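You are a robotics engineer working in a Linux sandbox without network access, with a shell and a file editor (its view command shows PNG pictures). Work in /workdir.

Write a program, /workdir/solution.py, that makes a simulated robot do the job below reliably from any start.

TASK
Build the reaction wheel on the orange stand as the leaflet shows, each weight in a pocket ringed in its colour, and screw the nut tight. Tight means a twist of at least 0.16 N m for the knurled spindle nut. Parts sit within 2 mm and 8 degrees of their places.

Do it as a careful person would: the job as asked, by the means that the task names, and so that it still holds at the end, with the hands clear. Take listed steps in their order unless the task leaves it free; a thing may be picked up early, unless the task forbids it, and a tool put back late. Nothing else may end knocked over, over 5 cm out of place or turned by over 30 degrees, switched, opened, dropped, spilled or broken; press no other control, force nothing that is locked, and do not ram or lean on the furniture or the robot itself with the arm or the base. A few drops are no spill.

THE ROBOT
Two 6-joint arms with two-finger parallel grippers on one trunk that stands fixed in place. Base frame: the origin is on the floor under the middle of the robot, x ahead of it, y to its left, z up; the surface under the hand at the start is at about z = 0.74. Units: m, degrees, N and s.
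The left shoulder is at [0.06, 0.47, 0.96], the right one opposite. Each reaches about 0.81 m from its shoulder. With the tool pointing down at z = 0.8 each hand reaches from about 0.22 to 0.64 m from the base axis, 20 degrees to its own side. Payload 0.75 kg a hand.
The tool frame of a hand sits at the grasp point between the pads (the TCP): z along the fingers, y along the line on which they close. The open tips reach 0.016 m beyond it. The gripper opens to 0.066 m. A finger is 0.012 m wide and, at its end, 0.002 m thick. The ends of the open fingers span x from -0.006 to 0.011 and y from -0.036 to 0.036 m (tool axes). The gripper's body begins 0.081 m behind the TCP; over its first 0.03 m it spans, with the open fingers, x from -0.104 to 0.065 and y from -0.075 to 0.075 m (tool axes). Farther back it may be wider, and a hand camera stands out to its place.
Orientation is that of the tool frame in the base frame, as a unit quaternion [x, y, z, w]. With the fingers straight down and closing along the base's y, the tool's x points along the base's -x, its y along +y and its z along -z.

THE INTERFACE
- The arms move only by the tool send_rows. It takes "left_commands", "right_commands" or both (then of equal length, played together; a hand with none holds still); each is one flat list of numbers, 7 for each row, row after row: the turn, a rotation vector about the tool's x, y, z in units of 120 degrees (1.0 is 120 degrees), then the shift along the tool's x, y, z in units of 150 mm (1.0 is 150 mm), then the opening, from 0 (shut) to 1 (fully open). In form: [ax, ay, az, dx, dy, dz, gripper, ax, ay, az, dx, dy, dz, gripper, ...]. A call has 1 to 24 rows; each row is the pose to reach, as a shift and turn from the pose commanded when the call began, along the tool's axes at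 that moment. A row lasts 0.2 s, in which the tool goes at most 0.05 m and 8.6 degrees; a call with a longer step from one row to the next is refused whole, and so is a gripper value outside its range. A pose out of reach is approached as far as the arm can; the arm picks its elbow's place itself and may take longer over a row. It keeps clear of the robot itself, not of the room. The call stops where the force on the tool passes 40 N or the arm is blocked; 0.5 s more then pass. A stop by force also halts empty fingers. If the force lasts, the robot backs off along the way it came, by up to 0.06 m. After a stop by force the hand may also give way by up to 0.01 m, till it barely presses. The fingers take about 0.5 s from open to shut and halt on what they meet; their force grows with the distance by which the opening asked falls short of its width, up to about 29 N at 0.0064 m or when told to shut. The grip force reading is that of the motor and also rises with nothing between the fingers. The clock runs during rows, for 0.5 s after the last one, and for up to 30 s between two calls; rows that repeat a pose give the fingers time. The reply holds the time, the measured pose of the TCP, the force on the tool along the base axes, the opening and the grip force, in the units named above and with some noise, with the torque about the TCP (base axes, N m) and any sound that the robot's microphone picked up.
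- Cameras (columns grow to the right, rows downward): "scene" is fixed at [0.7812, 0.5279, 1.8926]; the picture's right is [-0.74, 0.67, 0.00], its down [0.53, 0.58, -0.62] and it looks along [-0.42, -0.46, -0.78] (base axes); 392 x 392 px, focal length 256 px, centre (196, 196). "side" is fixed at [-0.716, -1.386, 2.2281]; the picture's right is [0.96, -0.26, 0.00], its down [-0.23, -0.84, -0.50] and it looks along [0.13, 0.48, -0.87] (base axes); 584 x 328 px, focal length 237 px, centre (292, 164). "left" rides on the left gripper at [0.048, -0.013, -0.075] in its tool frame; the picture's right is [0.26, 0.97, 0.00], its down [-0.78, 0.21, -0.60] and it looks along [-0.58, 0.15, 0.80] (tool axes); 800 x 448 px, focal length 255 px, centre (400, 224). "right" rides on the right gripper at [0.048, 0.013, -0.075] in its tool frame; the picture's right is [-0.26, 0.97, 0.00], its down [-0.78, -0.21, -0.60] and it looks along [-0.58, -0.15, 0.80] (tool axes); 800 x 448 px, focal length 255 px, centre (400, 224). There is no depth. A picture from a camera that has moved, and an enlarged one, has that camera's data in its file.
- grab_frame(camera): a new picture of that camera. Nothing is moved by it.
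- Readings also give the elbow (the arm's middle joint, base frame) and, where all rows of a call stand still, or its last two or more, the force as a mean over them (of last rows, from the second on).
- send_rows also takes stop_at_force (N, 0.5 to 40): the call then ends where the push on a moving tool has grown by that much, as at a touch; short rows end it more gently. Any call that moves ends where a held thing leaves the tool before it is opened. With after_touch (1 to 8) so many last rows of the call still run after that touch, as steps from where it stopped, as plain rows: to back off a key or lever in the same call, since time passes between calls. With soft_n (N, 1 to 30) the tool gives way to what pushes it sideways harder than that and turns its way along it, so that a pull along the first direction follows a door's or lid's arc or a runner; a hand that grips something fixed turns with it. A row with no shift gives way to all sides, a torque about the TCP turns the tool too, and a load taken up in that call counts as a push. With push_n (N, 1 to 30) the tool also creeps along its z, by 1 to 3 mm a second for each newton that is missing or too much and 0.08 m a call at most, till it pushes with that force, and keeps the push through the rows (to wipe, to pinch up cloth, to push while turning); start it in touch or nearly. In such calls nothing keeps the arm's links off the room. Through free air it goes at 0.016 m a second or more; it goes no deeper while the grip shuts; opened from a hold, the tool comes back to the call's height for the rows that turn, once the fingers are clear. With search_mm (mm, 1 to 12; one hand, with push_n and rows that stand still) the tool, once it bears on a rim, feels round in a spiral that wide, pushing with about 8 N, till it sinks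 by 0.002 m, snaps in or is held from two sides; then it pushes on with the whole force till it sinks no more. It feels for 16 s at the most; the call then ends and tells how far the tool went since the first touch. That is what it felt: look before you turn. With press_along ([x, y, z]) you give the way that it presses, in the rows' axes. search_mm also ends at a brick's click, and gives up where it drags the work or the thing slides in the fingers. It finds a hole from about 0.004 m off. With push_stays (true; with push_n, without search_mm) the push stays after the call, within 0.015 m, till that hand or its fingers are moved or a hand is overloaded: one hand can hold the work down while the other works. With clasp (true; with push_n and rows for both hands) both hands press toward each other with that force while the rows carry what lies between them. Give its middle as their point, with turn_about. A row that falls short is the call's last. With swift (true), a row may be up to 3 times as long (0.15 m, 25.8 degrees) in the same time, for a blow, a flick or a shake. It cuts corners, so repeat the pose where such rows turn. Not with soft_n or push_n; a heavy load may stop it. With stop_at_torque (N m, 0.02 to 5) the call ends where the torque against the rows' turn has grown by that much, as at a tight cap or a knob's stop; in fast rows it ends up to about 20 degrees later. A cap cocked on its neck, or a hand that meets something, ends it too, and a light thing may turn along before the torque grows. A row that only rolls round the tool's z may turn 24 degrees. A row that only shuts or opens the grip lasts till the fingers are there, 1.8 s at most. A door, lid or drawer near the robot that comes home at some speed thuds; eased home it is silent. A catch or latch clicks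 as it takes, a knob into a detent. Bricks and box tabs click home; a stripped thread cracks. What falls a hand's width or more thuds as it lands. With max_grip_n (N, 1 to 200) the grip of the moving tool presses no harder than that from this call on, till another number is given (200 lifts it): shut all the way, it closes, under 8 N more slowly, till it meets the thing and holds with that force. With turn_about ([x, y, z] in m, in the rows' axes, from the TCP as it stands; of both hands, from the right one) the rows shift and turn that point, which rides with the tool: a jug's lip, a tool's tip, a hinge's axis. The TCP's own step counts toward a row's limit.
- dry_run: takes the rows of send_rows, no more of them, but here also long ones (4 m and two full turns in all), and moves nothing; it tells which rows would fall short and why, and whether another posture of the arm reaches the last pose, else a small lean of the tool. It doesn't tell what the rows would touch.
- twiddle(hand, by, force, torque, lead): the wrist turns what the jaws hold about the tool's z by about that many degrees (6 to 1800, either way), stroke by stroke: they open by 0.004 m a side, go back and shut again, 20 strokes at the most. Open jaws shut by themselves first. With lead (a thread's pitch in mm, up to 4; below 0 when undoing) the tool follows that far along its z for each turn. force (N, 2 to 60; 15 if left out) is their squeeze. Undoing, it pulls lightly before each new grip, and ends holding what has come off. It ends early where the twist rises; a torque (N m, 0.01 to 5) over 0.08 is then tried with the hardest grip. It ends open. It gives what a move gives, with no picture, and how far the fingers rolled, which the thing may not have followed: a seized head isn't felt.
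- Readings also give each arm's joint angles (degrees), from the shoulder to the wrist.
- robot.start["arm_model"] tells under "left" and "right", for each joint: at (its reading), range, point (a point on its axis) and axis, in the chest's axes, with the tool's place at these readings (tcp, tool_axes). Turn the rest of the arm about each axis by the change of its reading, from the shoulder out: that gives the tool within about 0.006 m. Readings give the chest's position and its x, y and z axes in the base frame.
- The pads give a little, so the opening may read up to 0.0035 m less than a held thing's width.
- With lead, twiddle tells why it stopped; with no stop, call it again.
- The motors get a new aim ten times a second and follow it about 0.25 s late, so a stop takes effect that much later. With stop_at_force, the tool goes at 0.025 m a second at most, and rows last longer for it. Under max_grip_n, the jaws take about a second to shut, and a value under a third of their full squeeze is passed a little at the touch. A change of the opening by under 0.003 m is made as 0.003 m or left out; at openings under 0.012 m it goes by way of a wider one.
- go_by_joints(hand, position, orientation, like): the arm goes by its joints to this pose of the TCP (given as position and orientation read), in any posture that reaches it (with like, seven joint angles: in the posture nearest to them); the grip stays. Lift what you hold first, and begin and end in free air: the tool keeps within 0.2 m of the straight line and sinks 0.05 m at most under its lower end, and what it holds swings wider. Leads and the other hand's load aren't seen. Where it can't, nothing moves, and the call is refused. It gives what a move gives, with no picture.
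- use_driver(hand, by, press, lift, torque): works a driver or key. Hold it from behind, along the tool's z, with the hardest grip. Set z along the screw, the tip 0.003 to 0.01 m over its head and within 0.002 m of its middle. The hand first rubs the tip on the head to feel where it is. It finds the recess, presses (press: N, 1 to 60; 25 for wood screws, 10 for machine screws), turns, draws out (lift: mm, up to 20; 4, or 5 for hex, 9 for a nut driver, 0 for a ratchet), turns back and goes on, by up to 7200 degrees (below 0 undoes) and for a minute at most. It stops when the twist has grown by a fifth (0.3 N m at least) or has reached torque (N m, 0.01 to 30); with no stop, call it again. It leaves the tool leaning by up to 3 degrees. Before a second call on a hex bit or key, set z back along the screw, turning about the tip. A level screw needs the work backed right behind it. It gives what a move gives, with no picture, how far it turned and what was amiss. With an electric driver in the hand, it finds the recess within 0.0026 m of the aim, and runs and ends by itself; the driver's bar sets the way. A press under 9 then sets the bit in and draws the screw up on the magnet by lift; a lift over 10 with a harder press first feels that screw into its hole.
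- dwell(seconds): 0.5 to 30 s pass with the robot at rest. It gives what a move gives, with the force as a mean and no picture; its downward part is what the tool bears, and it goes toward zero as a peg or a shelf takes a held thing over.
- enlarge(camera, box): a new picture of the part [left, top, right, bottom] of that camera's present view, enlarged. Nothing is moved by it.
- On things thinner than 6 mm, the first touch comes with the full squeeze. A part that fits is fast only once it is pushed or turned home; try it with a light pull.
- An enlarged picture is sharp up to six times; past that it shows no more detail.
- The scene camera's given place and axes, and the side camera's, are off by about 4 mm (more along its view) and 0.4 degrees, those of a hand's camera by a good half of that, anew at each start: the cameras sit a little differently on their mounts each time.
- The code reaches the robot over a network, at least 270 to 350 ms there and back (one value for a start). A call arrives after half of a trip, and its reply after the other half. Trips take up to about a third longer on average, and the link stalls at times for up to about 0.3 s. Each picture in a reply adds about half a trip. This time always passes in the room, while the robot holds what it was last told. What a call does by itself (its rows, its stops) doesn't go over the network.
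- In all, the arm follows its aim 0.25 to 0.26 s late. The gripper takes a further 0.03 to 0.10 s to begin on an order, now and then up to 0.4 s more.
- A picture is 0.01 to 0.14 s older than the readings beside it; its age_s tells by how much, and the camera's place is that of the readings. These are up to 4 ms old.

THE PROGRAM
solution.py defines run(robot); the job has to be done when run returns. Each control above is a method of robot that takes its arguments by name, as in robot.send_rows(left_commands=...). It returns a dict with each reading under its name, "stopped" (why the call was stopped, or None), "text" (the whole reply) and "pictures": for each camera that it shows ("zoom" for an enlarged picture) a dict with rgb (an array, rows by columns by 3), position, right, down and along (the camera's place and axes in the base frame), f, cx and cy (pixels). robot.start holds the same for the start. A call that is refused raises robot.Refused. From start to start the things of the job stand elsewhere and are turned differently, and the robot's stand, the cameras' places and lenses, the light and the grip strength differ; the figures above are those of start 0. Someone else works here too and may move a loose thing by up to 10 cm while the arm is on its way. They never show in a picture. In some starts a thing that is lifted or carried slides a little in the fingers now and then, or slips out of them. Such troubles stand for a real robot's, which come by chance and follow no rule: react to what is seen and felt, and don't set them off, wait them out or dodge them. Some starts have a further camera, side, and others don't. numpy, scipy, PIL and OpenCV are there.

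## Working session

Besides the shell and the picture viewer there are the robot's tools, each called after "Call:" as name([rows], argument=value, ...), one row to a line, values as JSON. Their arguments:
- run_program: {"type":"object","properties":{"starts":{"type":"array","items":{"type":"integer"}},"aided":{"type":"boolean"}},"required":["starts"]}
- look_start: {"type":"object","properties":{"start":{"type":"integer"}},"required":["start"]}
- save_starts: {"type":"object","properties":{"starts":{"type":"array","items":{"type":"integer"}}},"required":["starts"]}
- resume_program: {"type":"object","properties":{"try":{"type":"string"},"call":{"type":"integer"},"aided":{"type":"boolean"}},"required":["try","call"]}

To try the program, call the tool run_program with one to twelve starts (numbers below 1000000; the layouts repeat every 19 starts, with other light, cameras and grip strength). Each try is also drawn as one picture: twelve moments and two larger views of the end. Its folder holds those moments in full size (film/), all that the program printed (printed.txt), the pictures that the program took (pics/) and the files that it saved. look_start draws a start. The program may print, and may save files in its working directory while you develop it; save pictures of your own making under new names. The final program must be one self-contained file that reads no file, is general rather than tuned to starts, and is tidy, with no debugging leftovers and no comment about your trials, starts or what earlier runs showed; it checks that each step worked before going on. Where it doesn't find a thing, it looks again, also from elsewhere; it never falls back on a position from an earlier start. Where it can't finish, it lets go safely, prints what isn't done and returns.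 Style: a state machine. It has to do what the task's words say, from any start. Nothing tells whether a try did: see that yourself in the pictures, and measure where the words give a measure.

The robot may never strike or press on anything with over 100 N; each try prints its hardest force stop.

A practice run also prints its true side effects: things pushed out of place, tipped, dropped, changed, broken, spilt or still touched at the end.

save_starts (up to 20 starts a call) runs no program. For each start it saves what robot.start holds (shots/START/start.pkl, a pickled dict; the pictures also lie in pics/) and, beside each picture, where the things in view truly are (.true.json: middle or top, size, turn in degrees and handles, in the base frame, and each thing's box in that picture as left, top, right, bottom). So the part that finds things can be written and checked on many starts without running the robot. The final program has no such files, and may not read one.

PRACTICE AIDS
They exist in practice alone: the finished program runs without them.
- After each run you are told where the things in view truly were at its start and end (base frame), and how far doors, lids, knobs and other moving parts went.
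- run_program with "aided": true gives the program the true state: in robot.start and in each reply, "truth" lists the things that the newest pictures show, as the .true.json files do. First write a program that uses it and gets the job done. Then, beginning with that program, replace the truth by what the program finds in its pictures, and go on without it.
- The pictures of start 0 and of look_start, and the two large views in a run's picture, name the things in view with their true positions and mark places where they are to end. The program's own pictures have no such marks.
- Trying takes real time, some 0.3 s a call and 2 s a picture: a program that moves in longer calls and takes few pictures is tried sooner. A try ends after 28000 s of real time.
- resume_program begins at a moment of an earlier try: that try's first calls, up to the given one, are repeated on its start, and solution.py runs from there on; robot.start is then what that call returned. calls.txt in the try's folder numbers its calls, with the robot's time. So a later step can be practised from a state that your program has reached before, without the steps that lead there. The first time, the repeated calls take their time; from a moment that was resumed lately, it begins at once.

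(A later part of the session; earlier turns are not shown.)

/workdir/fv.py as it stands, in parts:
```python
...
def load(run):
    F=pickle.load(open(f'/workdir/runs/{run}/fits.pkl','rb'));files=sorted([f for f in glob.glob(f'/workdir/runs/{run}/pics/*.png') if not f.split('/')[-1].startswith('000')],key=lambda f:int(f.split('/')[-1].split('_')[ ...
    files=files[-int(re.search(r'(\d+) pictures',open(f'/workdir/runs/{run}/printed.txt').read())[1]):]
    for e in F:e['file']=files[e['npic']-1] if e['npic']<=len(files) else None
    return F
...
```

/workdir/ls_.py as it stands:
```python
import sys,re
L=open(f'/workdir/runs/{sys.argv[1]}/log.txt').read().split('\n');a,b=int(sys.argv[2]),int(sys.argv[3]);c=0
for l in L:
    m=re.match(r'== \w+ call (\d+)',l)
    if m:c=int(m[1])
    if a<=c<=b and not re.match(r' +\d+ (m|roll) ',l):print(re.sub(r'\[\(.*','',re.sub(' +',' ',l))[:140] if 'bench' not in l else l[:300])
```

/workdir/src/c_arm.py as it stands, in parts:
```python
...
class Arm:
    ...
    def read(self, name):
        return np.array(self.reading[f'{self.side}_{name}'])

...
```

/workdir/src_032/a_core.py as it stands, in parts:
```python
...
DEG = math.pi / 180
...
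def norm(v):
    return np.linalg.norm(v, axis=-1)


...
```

View /workdir/tmp/m.png

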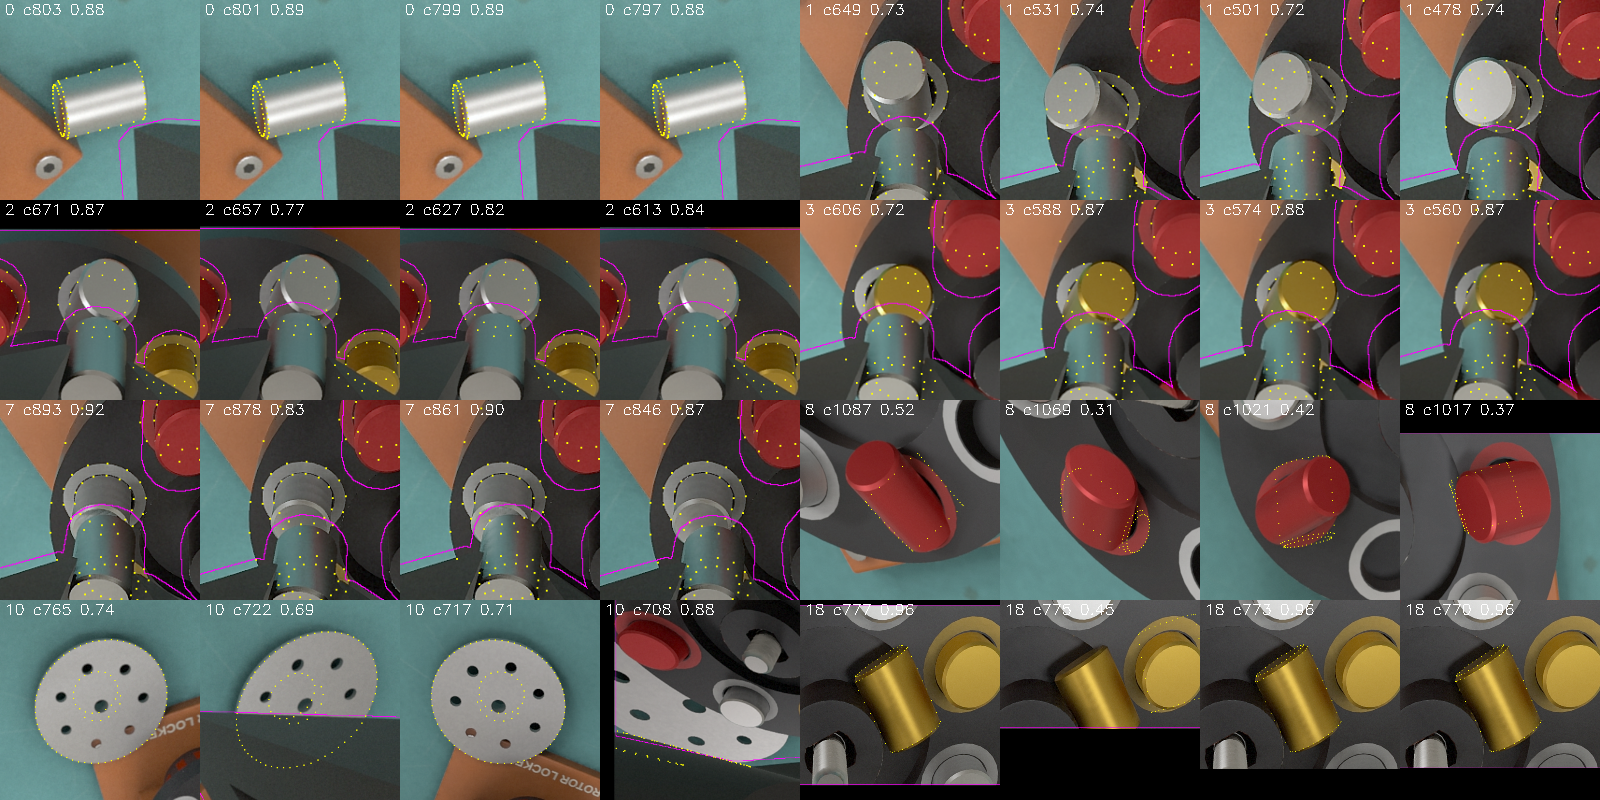

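```bash
cd /workdir && python3 ls_.py 033_start1 349 396 | cut -c1-260; grep SETB runs/033_start7/log.txt | head -9; python3 ls_.py 033_start7 455 560 | cut -c1-260
```

```text
== RECOVER call 349 t518
 lost at [469.2 83.5 854.1] 0.0 
== CHECK call 353 t524
 #47 wheel wheel q 0.90 seen 0.86 off [-0.2 0.4 0. ] [ 0. -0. 0.3]
 #48 check steel weight q 0.44 seen 1.00 off [ 0.3 -0. 1.4] [ 1.8 -0.8 0. ]
 #49 check steel weight q 0.44 seen 1.00 off [ 0.3 -0. 1.4] [ 1.8 -0.8 0. ]
 #50 check steel weight q 0.19 seen 1.00 off [ 0.1 0.4 -0.4] [ 3.6 0.7 -0. ]
 #51 check steel weight q 0.19 seen 1.00 off [ 0.1 0.4 -0.4] [ 3.6 0.7 -0. ]
 #52 check steel weight q 0.23 seen 1.00 off [-0.3 0. -1.8] [ 0.1 -0.4 -0. ]
 #53 check steel weight q 0.23 seen 1.00 off [-0.3 0. -1.8] [ 0.1 -0.4 -0. ]
 #54 check steel weight q 0.27 seen 1.00 off [-0.4 -0.1 2.2] [-0.2 -0.2 0. ]
 #55 check steel weight q 0.27 seen 1.00 off [-0.4 -0.1 2.2] [-0.2 -0.2 0. ]
 #56 check steel weight q 0.26 seen 1.00 off [-0.2 0.4 -1.9] [-0.5 -0.3 -0. ]
 #57 check steel weight q 0.26 seen 1.00 off [-0.2 0.4 -1.9] [-0.5 -0.3 -0. ]
 #58 check steel weight q 0.23 seen 1.00 off [-0.6 0.2 -2.1] [-0.1 -1.3 -0. ]
 #59 check steel weight q 0.23 seen 1.00 off [-0.6 0.2 -2.1] [-0.1 -1.3 -0. ]
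SETBACK 355 the steel weight is not in its place
== SEARCH call 355 t526
 #60 stray steel weight q 0.67 seen 1.00 off [-29.8 18.3 65.7] [-33. 12. 118.3]
 #61 stray steel weight q 0.59 seen 1.00 off [-17.8 1.9 38.7] [ 31.7 9.1 -146.9]
 #62 stray steel weight q 0.81 seen 1.00 off [ 5.4 15.6 41. ] [-71.1 7.5 154.4]
  bench [('brass', 493, -50), ('clamp', 602, -67), ('nut', 557, 233), ('red w', 612, 23), ('steel', 398, -97), ('steel', 432, -111), ('brass', 393, -56), ('steel', 469, 84)]
== CHOOSE call 359 t526
 plan left brass weight [393.2 -56.4 740. ] cost 1.3 lean 15 joints [-58. 60.5 47.7 1.2 58.2 0.8] None
== APPROACH call 359 t526
== GRASP call 361 t536
 #63 grasp brass weight q 0.97 seen 1.00 off [-0.8 0.6 1.8] [-0. -0. -0.]
 #64 held brass weight q 1.00 seen 0.68 foot [ 7.3 -0.2 27.2] change [-1.5 -0.2 0.7] [ 0.5 -0.7 -0.1] gap 0.0126 24.2
== MOUNT call 375 t555
 !! SABOTAGE brass weight [493.7 146.2 905.8]
SETBACK 380 a part slipped out of the fingers
== RECOVER call 380 t566
 lost at [493.2 146.6 904.4] 0.0 
== CHECK call 384 t572
 #65 wheel wheel q 0.91 seen 0.87 off [ 0.2 -0.4 -0.2] [-0. -0. -0.3]
 #66 check brass weight q 0.31 seen 1.00 off [-0.4 -0.2 2.4] [-0.5 -0.8 0. ]
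 #67 check brass weight q 0.31 seen 1.00 off [-0.4 -0.2 2.4] [-0.5 -0.8 0. ]
 #68 check brass weight q 0.26 seen 1.00 off [-0.3 0.3 -1.8] [-0.7 -0.1 0. ]
 #69 check brass weight q 0.26 seen 1.00 off [-0.3 0.3 -1.8] [-0.7 -0.1 0. ]
 #70 check brass weight q 0.44 seen 1.00 off [0.4 1. 1.3] [ 2.8 -1.5 0. ]
 #71 check brass weight q 0.44 seen 1.00 off [0.4 1. 1.3] [ 2.8 -1.5 0. ]
 #72 check brass weight q 0.21 seen 1.00 off [ 0.1 0.1 -0.4] [ 0.8 2.7 -0. ]
 #73 check brass weight q 0.21 seen 1.00 off [ 0.1 0.1 -0.4] [ 0.8 2.7 -0. ]
 #74 check brass weight q 0.28 seen 1.00 off [-0.6 -0. -2.1] [-0.3 -1.1 -0. ]
 #75 check brass weight q 0.28 seen 1.00 off [-0.6 -0. -2.1] [-0.3 -1.1 -0. ]
 #76 check brass weight q 0.26 seen 1.00 off [-0.3 0.1 -1.9] [ 0.1 -0.2 0. ]
 #77 check brass weight q 0.26 seen 1.00 off [-0.3 0.1 -1.9] [ 0.1 -0.2 0. ]
SETBACK 386 the brass weight is not in its place
== SEARCH call 386 t573
 #78 stray brass weight q 0.45 seen 1.00 off [ 0.9 -16.5 -20.3] [-35.2 84.9 35.2]
 #79 stray brass weight q 0.59 seen 1.00 off [-9.7 -4.1 44.5] [ 32.3 3. -148.1]
 #80 stray brass weight q 0.57 seen 1.00 off [-17.9 4.4 34.4] [-23.6 4.6 178. ]
 #81 stray brass weight q 0.61 seen 1.00 off [-17.9 -10. 45.8] [ 46.9 14.2 -170.6]
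 #82 stray brass weight q 0.93 seen 1.00 off [ 3.9 -13.6 -20.8] [-85.4 57.2 85.4]
  bench [('steel', 469, 84), ('steel', 433, -111), ('clamp', 603, -68), ('steel', 398, -97), ('brass', 493, -50), ('nut', 557, 232), ('red w', 612, 23), ('brass', 398, 167)]
== CHOOSE call 396 t588
 plan left brass weight [397.7 167.1 747. ] cost 122.5 lean 25 joints [ -36.4 31.6 113.6 -44.7 19.4 -105.9] [374.4 211.7 759.7]
== APPROACH call 396 t588
SETBACK 265 a part slipped out of the fingers
SETBACK 327 a part slipped out of the fingers
SETBACK 333 the steel weight is not in its place
SETBACK 343 the steel weight is not between the fingers
SETBACK 349 the steel weight is not in its place
SETBACK 535 a part slipped out of the fingers
SETBACK 541 the steel weight is not in its place
SETBACK 563 a part slipped out of the fingers
SETBACK 736 the steel weight did not go in
== CHECK call 480 t677
 #105 wheel wheel q 0.93 seen 0.80 off [ 0.6 0.5 -0.1] [0. 0. 2.8]
 #106 check brass weight q 0.94 seen 1.00 off [0.4 0.1 0.9] [-1.9 -1.1 0. ]
== CHOOSE call 483 t680
 plan right steel weight [ 507.6 -194.4 740. ] cost 100.1 lean 15 joints [31.5 39.8 90. 1.5 33.3 1.4] [381.3 13.9 740. ]
== APPROACH call 483 t680
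== GRASP call 487 t685
 #107 grasp steel weight q 0.90 seen 1.00 off [-0.6 -0.1 2.7] [-0. -0. -0.]
 #108 held steel weight q 1.00 seen 0.67 foot [ 5.5 -0. 26.5] change [ 0.2 -0. -0.1] [ 0.4 -0.3 -0.1] gap 0.0126 26.9
== SET_DOWN call 504 t685
 #109 held steel weight q 1.00 seen 0.67 foot [ 5.5 -0. 26.6] change [-0. -0. 0.1] [-0.1 0. 0. ] gap 0.0126 27.4
== CHOOSE call 515 t685
 plan left steel weight [381.7 14.9 740. ] cost 0.1 lean 15 joints [-55.2 45.5 78.5 0.9 40.5 0.5] None
== APPROACH call 515 t685
== GRASP call 519 t733
 #110 grasp steel weight q 0.99 seen 1.00 off [-0.5 0.7 1.4] [ 0. -0. -0.]
 #111 held steel weight q 0.98 seen 0.72 foot [ 7.3 -0.3 27.4] change [-0.1 -0.3 0.4] [ 0.5 -0.4 -0.1] gap 0.0125 27.0
== MOUNT call 532 t750
 !! SABOTAGE steel weight [471.7 85.5 869.3]
SETBACK 535 a part slipped out of the fingers
== RECOVER call 535 t755
 lost at [471.7 85.7 869.1] 0.0 
== CHECK call 539 t761
 #112 wheel wheel q 0.88 seen 0.73 off [-0.4 -0.1 0.1] [ 0. 0. -0.]
 #113 check steel weight q 0.35 seen 1.00 off [0.2 0.1 0.8] [0.9 1.4 0. ]
 #114 check steel weight q 0.35 seen 1.00 off [0.2 0.1 0.8] [0.9 1.4 0. ]
 #115 check steel weight q 0.19 seen 1.00 off [ 0.2 0. -0.7] [ 0.4 -0.7 -0. ]
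 #116 check steel weight q 0.19 seen 1.00 off [ 0.2 0. -0.7] [ 0.4 -0.7 -0. ]
 #117 check steel weight q 0.27 seen 1.00 off [-0.3 0.2 -2. ] [ 0.1 -0.3 0. ]
 #118 check steel weight q 0.27 seen 1.00 off [-0.3 0.2 -2. ] [ 0.1 -0.3 0. ]
 #119 check steel weight q 0.19 seen 1.00 off [-0. -0.1 -0.2] [-0.7 1.1 -0. ]
 #120 check steel weight q 0.19 seen 1.00 off [-0. -0.1 -0.2] [-0.7 1.1 -0. ]
SETBACK 541 the steel weight is not in its place
== SEARCH call 541 t762
  bench [('clamp', 609, -89), ('red w', 555, -170), ('steel', 500, -103), ('steel', 545, -43), ('nut', 606, 138), ('steel', 672, 115)]
== CHOOSE call 542 t762
 plan right red weight [ 554.5 -169.6 740. ] cost 100.1 lean 15 joints [31.1 48.5 72.6 1.5 42.2 1.4] [381.3 13.9 740. ]
== APPROACH call 542 t762
== GRASP call 546 t769
 #121 grasp red weight q 0.91 seen 1.00 off [-1.5 -0.7 2.6] [-0. -0. 0.]
 #122 held red weight q 0.96 seen 0.68 foot [ 5.9 -0.2 26. ] change [-1. -0.2 0.3] [ 0.7 -0.8 -0.2] gap 0.0126 27.3
== SET_DOWN call 560 t769
 !! SABOTAGE red weight [378.4 11.2 828.4]
SETBACK 563 a part slipped out of the fingers
```

```bash
cd /workdir && cat > tt9.py <<'E'
__name__='x';exec(open('/workdir/fv.py').read())
for d in sorted(glob.glob('/workdir/runs/03[23]_start*')):
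    run=d.split('/')[-1];F=pickle.load(open(d+'/fits.pkl','rb'));seen={}
    for i,e in enumerate(F):
        T=e['truth'] or []
        W=[t for t in T if 'wheel' in t['name'] and t['centre'][2]>0.8]
        for t in T:
            if 'weight' in t['name'] and W and 0.751<t['centre'][2]<0.82 and np.hypot(t['centre'][0]-.492,t['centre'][1]-.11)<0.09 and (min(t['tilt'],180-t['tilt'])>6 or abs(t['centre'][2]-.807)>.0015) and e['tag'] in('wheel','wide','stray'):
                c=np.array(t['centre'][:2])-[.492,.11];a=math.degrees(math.atan2(c[1],c[0]))-W[0]['yaw'];a=(a+22.5)%45-22.5;r=norm(c)*1e3
                seen.setdefault((t['name'][:5],t['centre'][2],min(t['tilt'],180-t['tilt']),round(r),round(r*a*DEG)),i)
    print(run,list(seen.items())[:7])
E
python3 tt9.py; grep -n "bench" runs/033_start*/log.txt | grep -oE "\('[a-z ]+', (6[4-9][0-9]|7[0-9][0-9]), -?[0-9]+\)" | sort | uniq -c
```

```text
032_start1 [(('steel', 0.816, 0, 28, 9), 51), (('steel', 0.808, 63, 19, 2), 51), (('alumi', 0.816, 0, 41, -12), 51)]
032_start13 [(('alumi', 0.81, 53, 37, 2), 52), (('steel', 0.757, 90, 36, 13), 52), (('steel', 0.811, 63, 35, 3), 52)]
032_start16 [(('alumi', 0.815, 21, 22, -8), 52), (('steel', 0.76, 0, 74, 15), 52)]
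032_start4 [(('steel', 0.816, 0, 28, 10), 59), (('steel', 0.816, 0, 31, 6), 59)]
032_start5 [(('steel', 0.81, 50, 37, 2), 52)]
032_start8 [(('alumi', 0.816, 0, 43, -13), 59)]
033_start0 [(('brass', 0.813, 90, 48, -15), 34)]
033_start1 [(('steel', 0.811, 47, 40, -2), 47), (('steel', 0.811, 47, 40, -3), 91), (('steel', 0.811, 56, 40, -3), 99), (('steel', 0.811, 57, 40, -2), 102), (('steel', 0.811, 64, 40, -4), 107), (('steel', 0.811, 57, 40, -3), 110), (('steel', 0.811, 52, 40, -3), 116)]
033_start10 []
033_start18 [(('brass', 0.811, 86, 20, -6), 37), (('brass', 0.811, 85, 20, -6), 102), (('brass', 0.81, 77, 19, -3), 129), (('brass', 0.808, 83, 20, 2), 139)]
033_start2 [(('steel', 0.81, 53, 39, 1), 94), (('steel', 0.809, 51, 39, 1), 123), (('steel', 0.81, 52, 38, 0), 126), (('steel', 0.81, 51, 39, 1), 129), (('steel', 0.81, 54, 38, 0), 132), (('steel', 0.809, 55, 39, 1), 135), (('steel', 0.81, 53, 38, 0), 141)]
033_start3 [(('brass', 0.81, 46, 37, -2), 35), (('brass', 0.81, 46, 37, -1), 78), (('alumi', 0.809, 73, 21, 2), 84), (('alumi', 0.809, 74, 20, 1), 119), (('brass', 0.809, 47, 38, -2), 119), (('alumi', 0.809, 72, 20, 3), 122), (('brass', 0.81, 56, 38, -2), 122)]
033_start4 []
033_start5 [(('brass', 0.811, 67, 39, 2), 59)]
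033_start6 []
033_start7 [(('steel', 0.81, 55, 39, 0), 112), (('steel', 0.81, 54, 38, 0), 132), (('steel', 0.81, 48, 40, 1), 144), (('steel', 0.81, 13, 38, 0), 147)]
033_start8 [(('steel', 0.81, 51, 37, -2), 70), (('alumi', 0.81, 56, 35, 0), 149), (('alumi', 0.81, 54, 35, -1), 210), (('alumi', 0.81, 53, 35, 0), 222)]
033_start9 [(('steel', 0.76, 0, 65, -10), 88)]
      2 ('clamp', 642, -64)
      2 ('clamp', 642, -65)
      1 ('clamp', 643, -64)
      3 ('clamp', 643, -65)
      3 ('clamp', 643, -66)
      1 ('clamp', 643, -67)
      1 ('clamp', 644, -65)
      1 ('clamp', 644, -66)
      2 ('nut', 676, 171)
      2 ('nut', 678, 171)
      3 ('steel', 650, 28)
      1 ('steel', 664, 29)
      2 ('steel', 672, 115)
```

```bash
cd /workdir; ls; wc -l src/*.py; cat build.py; cat src/a_core.py
```

```text
an11.py
ba.py
ba2.py
ba3.py
build.py
dv.py
ed.py
ef.py
em.py
em2.py
ep.py
fit0.py
fv.py
g1.py
g2.py
g3.py
kin.py
lib0.py
lib1.py
lm.py
ls_.py
ly1.py
ly2.py
ly3.py
mont.py
pics
plot.py
runs
shots
sm.py
solution.py
src
src_024
src_032
st.py
start0
t1.py
t2.py
t3.py
tmp
tt.py
tt2.py
tt3.py
tt4.py
tt5.py
tt6.py
tt7.py
tt8.py
tt9.py
   129 src/a_core.py
   272 src/b_vision.py
   234 src/c_arm.py
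   289 src/d_bench.py
   127 src/e_plan.py
   562 src/f_job.py
    32 src/x1.py
    15 src/x10.py
    18 src/x11.py
    21 src/x12.py
    26 src/x13.py
    19 src/x14.py
    15 src/x2.py
    51 src/x3.py
    54 src/x4.py
    23 src/x5.py
    27 src/x6.py
    28 src/x7.py
    50 src/x8.py
    18 src/x9.py
    40 src/x_exp.py
    51 src/y_arm.py
    82 src/z_dev.py
  2183 total
# build.py [final] | build.py dev [stop-expression] [run-folder call]
import sys,pickle,re
src=''.join(open(f'/workdir/src/{f}.py').read() for f in ('a_core','b_vision','c_arm','d_bench','e_plan','f_job'))
if sys.argv[1]=='final':
    src=''.join(l for l in src.splitlines(True) if not l.rstrip().endswith('#dev'))
else:
    stop=sys.argv[2] if len(sys.argv)>2 else 'False';res=None
    if len(sys.argv)>3:res=pickle.dumps(pickle.load(open(f'/workdir/runs/{sys.argv[3]}/snaps.pkl','rb'))[int(sys.argv[4])])
    src+=f'\nSTOP=lambda job,state:{stop}\nRESUME={res!r}\nFROM={int(sys.argv[4]) if res else 0}\n'+open('/workdir/src/z_dev.py').read()
import os
if os.environ.get('X'):src+=open('/workdir/src/'+os.environ['X']+'.py').read()
open('/workdir/solution.py','w').write(src);compile(src,'solution.py','exec');print(len(src.splitlines()),'lines')
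import copy
import enum
import itertools
import math
from collections import Counter, namedtuple

import cv2
import numpy as np
from scipy.optimize import least_squares
from scipy.spatial.transform import Rotation

MM = 0.001
DEG = math.pi / 180
TABLE = 0.74
X, Y, Z = np.eye(3)


# ---------------------------------------------------------------- poses

def turn(vector):
    """Rotation matrix of a rotation vector."""
    return cv2.Rodrigues(np.asarray(vector, float))[0]


def turn_of(matrix):
    """Rotation vector of a rotation matrix."""
    return Rotation.from_matrix(matrix).as_rotvec()


def pose(position=(0, 0, 0), rotation=np.eye(3)):
    T = np.eye(4)
    T[:3, :3] = rotation
    T[:3, 3] = position
    return T


def inv(T):
    return pose(-T[:3, 3] @ T[:3, :3], T[:3, :3].T)


def step(twist):
    """Pose of a small motion given as (rotation vector, shift)."""
    return pose(twist[3:], turn(twist[:3]))


def step_between(A, B):
    """The motion from pose A to pose B, in the axes of A."""
    D = inv(A) @ B
    return np.r_[turn_of(D[:3, :3]), D[:3, 3]]


def apply(T, points):
    return points @ T[:3, :3].T + T[:3, 3]


def shifted(T, shift):
    return pose(T[:3, 3] + shift, T[:3, :3])


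def raised(T, height):
    """Pose T, lifted to at least this height over the table."""
    return shifted(T, max(0.0, TABLE + height - T[2, 3]) * Z)


def upright(T):
    """Pose T, turned the shortest way until its z points up."""
    return pose(T[:3, 3], Rotation.align_vectors([Z], [T[:3, 2]])[0].as_matrix() @ T[:3, :3])


def tilt_of(T):
    return math.acos(min(T[2, 2], 1.0))


def norm(v):
    return np.linalg.norm(v, axis=-1)


def wrap(angle, period=2 * math.pi):
    return (angle + period / 2) % period - period / 2


# ---------------------------------------------------------------- arm geometry

SHOULDER = {'left': np.array([0.06, 0.47, 0.96]), 'right': np.array([0.06, -0.47, 0.96])}
UPPER_ARM, ELBOW_OFFSET, FOREARM, HAND = 0.3, 0.05955, 0.3, 0.1998
LINKS = np.array([[0, 0, 0], [0, 0, 0], [ELBOW_OFFSET, 0, UPPER_ARM], [0, 0, FOREARM], [0, 0, 0], [0, 0, HAND]])
AXES = np.array([Z, Y, Y, Z, Y, Z])
FINGERS_DOWN = np.diag([-1.0, 1.0, -1.0])


def forward(q):
    """Tool pose relative to the shoulder, with the joints' axes and places."""
    R, p, axes, places = np.eye(3), np.zeros(3), [], []
    for link, axis, angle in zip(LINKS, AXES, q):
        p = p + R @ link
        axes.append(R @ axis)
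        places.append(p)
        R = R @ turn(axis * angle)
    return pose(p, R), np.array(axes), np.array(places)


def inverse(T):
    """Joint angles (elbow up, wrist bent down) for a tool pose relative to the shoulder."""
    wrist = T[:3, 3] - HAND * T[:3, 2]
    upper, lean = math.hypot(ELBOW_OFFSET, UPPER_ARM), math.atan2(ELBOW_OFFSET, UPPER_ARM)
    bend = math.acos(np.clip((wrist @ wrist - upper ** 2 - FOREARM ** 2) / (2 * upper * FOREARM), -1, 1))
    base = math.atan2(wrist[1], wrist[0])
    shoulder = (math.atan2(norm(wrist[:2]), wrist[2]) - lean
                - math.atan2(FOREARM * math.sin(bend), upper + FOREARM * math.cos(bend)))
    M = (turn(Z * base) @ turn(Y * (shoulder + bend + lean))).T @ T[:3, :3]
    return np.array([base, shoulder, bend + lean, math.atan2(M[1, 2], M[0, 2]),
                     math.acos(np.clip(M[2, 2], -1, 1)), math.atan2(M[2, 1], -M[2, 0])])


def route(start, goal, count):
    """Joint angles that take the tool along a straight line, turning as the joints would."""
    origin, end = forward(start)[0][:3, 3], forward(goal)[0][:3, 3]
    return [inverse(pose(origin + share * (end - origin), forward(start + share * (goal - start))[0][:3, :3]))
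            for share in np.arange(1, count + 1) / count]


def bearing(side, point):
    d = np.asarray(point)[:2] - SHOULDER[side][:2]
    return math.atan2(d[1], d[0])


def aimed(side, point, lean=0.0, roll=0.0):
    """Tool axes at a point: fingers down, leaning away from the shoulder, then turned about the vertical."""
    return turn(Z * (bearing(side, point) + roll)) @ turn(-Y * lean) @ FINGERS_DOWN
```

```bash
cd /workdir; cat src/b_vision.py
```

```text
# ---------------------------------------------------------------- shapes

# How the picture changes across an edge, from outside to inside (ANY: in whatever way).
ANY, LIGHT, DARK, WARM = np.array([[0, 0, 0], [.58, .58, .58], [-.58, -.58, -.58], [.82, -.41, -.41]])
WHOLE, NEAR, FAR = 0, 1, -1

# Sizes in mm. A finger's corners are x, y from the pad outward, z.
PLATE = np.array([55.0, 65.0, 10.0])
BLADE = np.array([[8, 0, 16], [8, 2.5, 16], [-1.3, 0, 16], [-1.3, 2.5, 16], [19.5, 0, -38], [19.5, 25.5, -38],
                  [-26, 6, -56], [-26, 24, -56]])
KNUCKLE = np.array([[x, y, z] for x, z in ((22, -42), (28, -49), (27, -62), (19, -70), (-15, -70), (-15, -55))
                    for y in (3, 23)])


def ring_of(count, start=0.0):
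    angles = start + np.arange(count) * 2 * math.pi / count
    return np.c_[np.cos(angles), np.sin(angles), np.zeros(count)]


POCKETS = 37 * MM * ring_of(8)


def circle(eye, radius, height, cue=ANY, half=WHOLE, at=(0, 0), count=32):
    """Edge points of a level circle (sizes in mm), with their tangents, outward directions and cues."""
    out = ring_of(count, 0.1)
    points = (np.array([at[0], at[1], height]) + radius * out) * MM
    facing = ((eye - points) * out).sum(1) / norm(eye - points)
    keep = facing * half > 0.02 if half else np.ones(count, bool)
    return np.c_[points, np.cross(Z, out), out, np.tile(cue, (count, 1))][keep]


def line(start, end, out, cue, count):
    points = np.linspace(start, end, count) * MM
    along = (points[-1] - points[0]) / norm(points[-1] - points[0])
    return np.c_[points, np.tile(np.r_[along, out, cue], (count, 1))]


def flanks(eye, radius, low, high, cue=ANY, count=5):
    """The two straight outlines of an upright cylinder."""
    distance = norm(eye[:2]) / MM
    if distance < 2 * radius:
        return np.zeros((0, 12))
    outs = [turn(Z * sign * math.acos(radius / distance)) @ np.r_[eye[:2] / MM / distance, 0] for sign in (1, -1)]
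    return np.vstack([line(radius * out + low * Z, radius * out + high * Z, out, cue, count) for out in outs])


def stand_edges(eye):
    edges = [circle(eye, 25, 38, -WARM, FAR), flanks(eye, 25, 26, 35, -WARM, 3)]
    for out in ring_of(4):
        middle, along = out * PLATE, np.cross(Z, out) * PLATE * 0.9
        level = 0 if (eye / MM - middle) @ out > 0 else PLATE[2] - 0.4
        edges.append(line(middle - along + level * Z, middle + along + level * Z, out, WARM, 24))
    return edges + [circle(eye, 3.4, 11, -WARM, FAR, (48 * a, 58 * b), 10) for a in (1, -1) for b in (1, -1)]


def spacer_edges(eye):
    return [circle(eye, 13, 9.7, half=FAR), circle(eye, 13, 0.3, half=NEAR), flanks(eye, 13, 2, 8, count=3),
            circle(eye, 6.5, 10, half=NEAR, count=20)]


def wheel_edges(eye):
    rings = [circle(eye, radius, 12, cue, at=pocket / MM, count=14)
             for pocket in POCKETS for radius, cue in ((10.4, LIGHT), (7.4, DARK))]
    return rings + [circle(eye, 49.8, 11.7, DARK, FAR), circle(eye, 49.8, 0.3, DARK, NEAR)]


def cap_edges(eye):
    face = [circle(eye, 6.2, 20)] if eye[2] > 20 * MM else []
    return face + [circle(eye, 7, 19.2, half=NEAR), flanks(eye, 7, 11, 17, count=3)]


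def weight_edges(eye):
    face = [circle(eye, 6.2, 0)] if eye[2] < 0 else []
    return face + cap_edges(eye) + [circle(eye, 7, 0.8, half=NEAR), flanks(eye, 7, 3, 9, count=3)]


def disc_edges(eye):
    return [circle(eye, 39, 3, count=64), circle(eye, 12.85, 12.9, count=20), circle(eye, 13, 3, half=NEAR, count=16)]


def nut_edges(eye):
    return [circle(eye, 14.72, 15, count=48), circle(eye, 14.72, 4.1, half=NEAR, count=48),
            flanks(eye, 15, 6, 13, count=3), circle(eye, 4.33, 15, count=20)]


def fingertip_edges(eye):
    """Outline of the tips of the open fingers, in the tool's frame."""
    return [line(np.multiply(start, [1, sign, 1]), np.multiply(end, [1, sign, 1]), out, DARK, 8)
            for sign in (1, -1) for start, end, out in (([7.4, 33.05, 15.7], [0, 32.95, 15.45], Z),
                                                        ([-2.6, 33.4, 11.7], [-10.4, 35.55, -10.25], -X),
                                                        ([9.1, 37, 12.6], [14, 47.05, -11.2], X))]


def fingers(gap):
    """The corners of the blades and knuckles of both fingers, in the tool's frame."""
    return [(piece * MM + gap / 2 * Y) * [1, sign, 1] for piece in (BLADE, KNUCKLE) for sign in (1, -1)]


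# ---------------------------------------------------------------- pictures

class View:
    """A picture with the pose of its camera and a mask of what the fingers leave free."""

    def __init__(self, picture, camera, balance=1.0):
        self.rgb = picture['rgb'].astype(np.float32) * np.float32(balance)
        self.f, self.middle = picture['f'], np.array([picture['cx'], picture['cy']])
        self.camera, self.blurs = camera, {}
        self.free = np.zeros(self.rgb.shape[:2], np.float32)
        self.free[2:-2, 2:-2] = 1

    def project(self, points):
        local = (points - self.camera[:3, 3]) @ self.camera[:3, :3]
        return self.middle + self.f * local[..., :2] / np.maximum(local[..., 2:], 0.005)

    def scale(self, point):
        """Pixels per metre at a point."""
        return self.f / max((point - self.camera[:3, 3]) @ self.camera[:3, 2], 0.02)

    def point_at(self, pixel, height):
        """The point that a pixel shows at some height over the table."""
        ray = self.camera[:3, :3] @ np.r_[(pixel - self.middle) / self.f, 1]
        return self.camera[:3, 3] + ray * (TABLE + height - self.camera[2, 3]) / min(ray[2], -0.01)

    def hide(self, points):
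        hull = cv2.convexHull(np.clip(self.project(points), -5000, 5000).astype(np.int32))
        cv2.fillConvexPoly(self.free, hull, 0)

    def hide_fingers(self, tool, gap):
        for corners in fingers(gap):
            self.hide(apply(tool, np.vstack([corners + 0.8 * MM * d for d in (X, -X, Y, -Y, Z)])))

    def sample(self, image, pixels):
        grid = (pixels.reshape(-1, pixels.shape[-2], 2) - 0.5).astype(np.float32)
        values = cv2.remap(image, grid[..., 0], grid[..., 1], cv2.INTER_LINEAR)
        return values.reshape(pixels.shape[:-1] + image.shape[2:])

    def sees(self, points):
        return self.sample(self.free, self.project(points)) > 0.99

    def blurred(self, pixels):
        if pixels not in self.blurs:
            self.blurs[pixels] = cv2.GaussianBlur(self.rgb, (0, 0), pixels)
        return self.blurs[pixels]

    def copy(self, rgb=None):
        """The same view with a mask of its own, or with other pixels."""
        other = copy.copy(self)
        other.free = self.free.copy()
        if rgb is not None:
            other.rgb, other.blurs = rgb, {}
        return other


def outline(view, shape, T):
    """Points, tangents and cues of a shape's edges; the tangents run clockwise round it in the picture."""
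    eye = apply(inv(T), view.camera[:3, 3])
    points, tangents, outward, cues = np.split(np.vstack(shape(eye)), 4, axis=1)
    return points, tangents * np.sign((np.cross(tangents, outward) * (eye - points)).sum(1))[:, None], cues


def trace(view, points, tangents):
    """Pixels of edge points with their outward normals."""
    pixels = view.project(points)
    along = view.project(points + 0.1 * MM * tangents) - pixels
    return pixels, np.stack([along[..., 1], -along[..., 0]], -1) / (norm(along)[..., None] + 1e-9)


def contrast(change, cues):
    return np.where(cues.any(-1), (change * cues).sum(-1), norm(change))


def match_scores(view, shape, poses, spacing):
    """How well the edges of a shape suit the picture at each of many poses, which lie about `spacing` apart."""
    poses = np.array(poses)
    middle = poses[len(poses) // 2]
    points, tangents, cues = outline(view, shape, middle)
    blur = max(round(0.5 * spacing * view.scale(middle[:3, 3]), 1), 0.7)
    image, axes = view.blurred(blur), poses[:, :3, :3].transpose(0, 2, 1)
    pixels, normals = trace(view, points @ axes + poses[:, None, :3, 3], tangents @ axes)
    strength = contrast(view.sample(image, pixels - blur * normals) - view.sample(image, pixels + blur * normals), cues)
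    free = view.sample(view.free, pixels)
    return (free * strength / (np.abs(strength) + 25)).sum(1) / (free.sum(1) + 0.2 * len(points))


def best_match(view, shape, poses, spacing):
    return poses[np.argmax(match_scores(view, shape, poses, spacing))]


Fit = namedtuple('Fit', 'pose quality seen information')


def fit(view, shape, T, freedom, reach):
    """Lays a shape on the picture's edges, which lie within `reach` of pose T.

    `freedom` is how far it may turn and shift in its own axes. The quality is the share of its visible
    outline that lies on an edge.
    """
    start, scale = T, view.scale(T[:3, 3])
    grain = max(1.0, 0.12 * MM * scale)
    image = view.blurred(round(0.6 * grain, 1))
    prior = 1 / np.maximum(freedom, 1e-6) ** 2
    for span in np.geomspace(max(reach * scale, 2 * grain), 2 * grain, 4):
        points, tangents, cues = outline(view, shape, T)
        pixels, normals = trace(view, apply(T, points), tangents @ T[:3, :3].T)
        offsets = np.arange(-span - 1.5 * grain, span + 1.6 * grain, grain / 2)
        across = pixels[:, None] + offsets[:, None] * normals[:, None]
        profile = sum(view.sample(image, across + k * grain * normals[:, None, ::-1] * [1, -1]) for k in (-1, 0, 1)) / 3
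        strength, offsets = contrast(profile[:, :-4] - profile[:, 4:], cues[:, None]), offsets[2:-2]
        before, here, after = strength[:, :-2], strength[:, 1:-1], strength[:, 2:]
        merit = (np.where((here >= before) & (here >= after) & (here > 7), here / (np.abs(here) + 30), 0)
                 * np.exp(-(offsets[1:-1] / span) ** 2))
        index = np.arange(len(points)), merit.argmax(1)
        bend = np.minimum(before - 2 * here + after, -1e-6)[index]
        found = pixels + normals * (offsets[1:-1][index[1]] + grain / 4 * (before - after)[index] / bend)[:, None]
        visible = view.sample(view.free, pixels) > 0.99
        usable = visible & (merit[index] > 0)
        for _ in range(4):
            miss, *nudged = [((view.project(apply(T @ step(d), points)) - found) * normals).sum(1)
                             for d in np.vstack([np.zeros(6), 1e-6 * np.eye(6)])]
            slopes = (np.array(nudged) - miss) / 1e-6
            weighted = slopes * usable / (1 + (4 * miss / span) ** 2) / (0.7 * grain) ** 2
            information = weighted @ slopes.T
            T = T @ step(-np.linalg.solve(information + np.diag(prior), weighted @ miss + prior * step_between(start, T)))
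    agreeing = usable & (np.abs(miss) < max(0.8, 0.3 * MM * scale))
    return Fit(T, agreeing.sum() / max(visible.sum(), 8), visible.mean(), information)


def shifts(T, reach, spacing, axes=(X, Y)):
    """Poses on a grid round T, shifted along its own axes."""
    steps = np.arange(-round(reach / spacing), round(reach / spacing) + 1) * spacing
    return [T @ pose(np.array(amounts) @ np.array(axes)) for amounts in itertools.product(steps, repeat=len(axes))]


def leeway(tilt=0.0, spin=0.0, across=0.0, rise=0.0):
    """Freedom for a fit, from degrees and mm."""
    return np.array([tilt * DEG, tilt * DEG, spin * DEG, across * MM, across * MM, rise * MM])


# ---------------------------------------------------------------- colours

MAT, RED, ORANGE, YELLOW, GREEN, BLUE, GREY, BLACK = range(8)
HUES = np.array([178, 0, -40, -72, -150, 135]) * DEG
MAT_COLOUR = np.array([0.59, 1.0, 0.98])


def white_balance(picture):
    """Gains that give the table's mat, the commonest cool colour in a picture, its true hue."""
    pixels = picture['rgb'][::4, ::4].reshape(-1, 3).astype(float)
    cool = pixels[(pixels[:, 1] > 1.25 * pixels[:, 0]) & (pixels[:, 2] > 0.7 * pixels[:, 1]) & (pixels[:, 1] > 50)]
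    return MAT_COLOUR / np.median(cool / cool[:, 1:2], axis=0) if len(cool) > 100 else np.ones(3)


def colours(view):
    """The colour of each pixel, by name."""
    rgb = view.blurred(0.7)
    log = np.log(rgb + 3)
    chroma = log[..., 0] - log[..., 1] + 1j * (log[..., 2] - log[..., 1])
    names = np.abs(wrap(np.angle(chroma)[..., None] - HUES)).argmin(-1).astype(np.uint8)
    names[np.abs(chroma) < 0.25] = GREY
    light = rgb.max(-1)
    usual = np.percentile(light[view.free > 0], 60)
    names[light < np.where(names == GREY, 0.6, 0.3) * usual] = BLACK
    return names


def colours_at(view, names, points):
    """The colours that points have in the picture; -1 where they are out of sight."""
    pixels = view.project(points).astype(int)
    column, row = (np.clip(pixels[..., k], 0, names.shape[1 - k] - 1) for k in (0, 1))
    return np.where(view.free[row, column] > 0, names[row, column].astype(int), -1)
```

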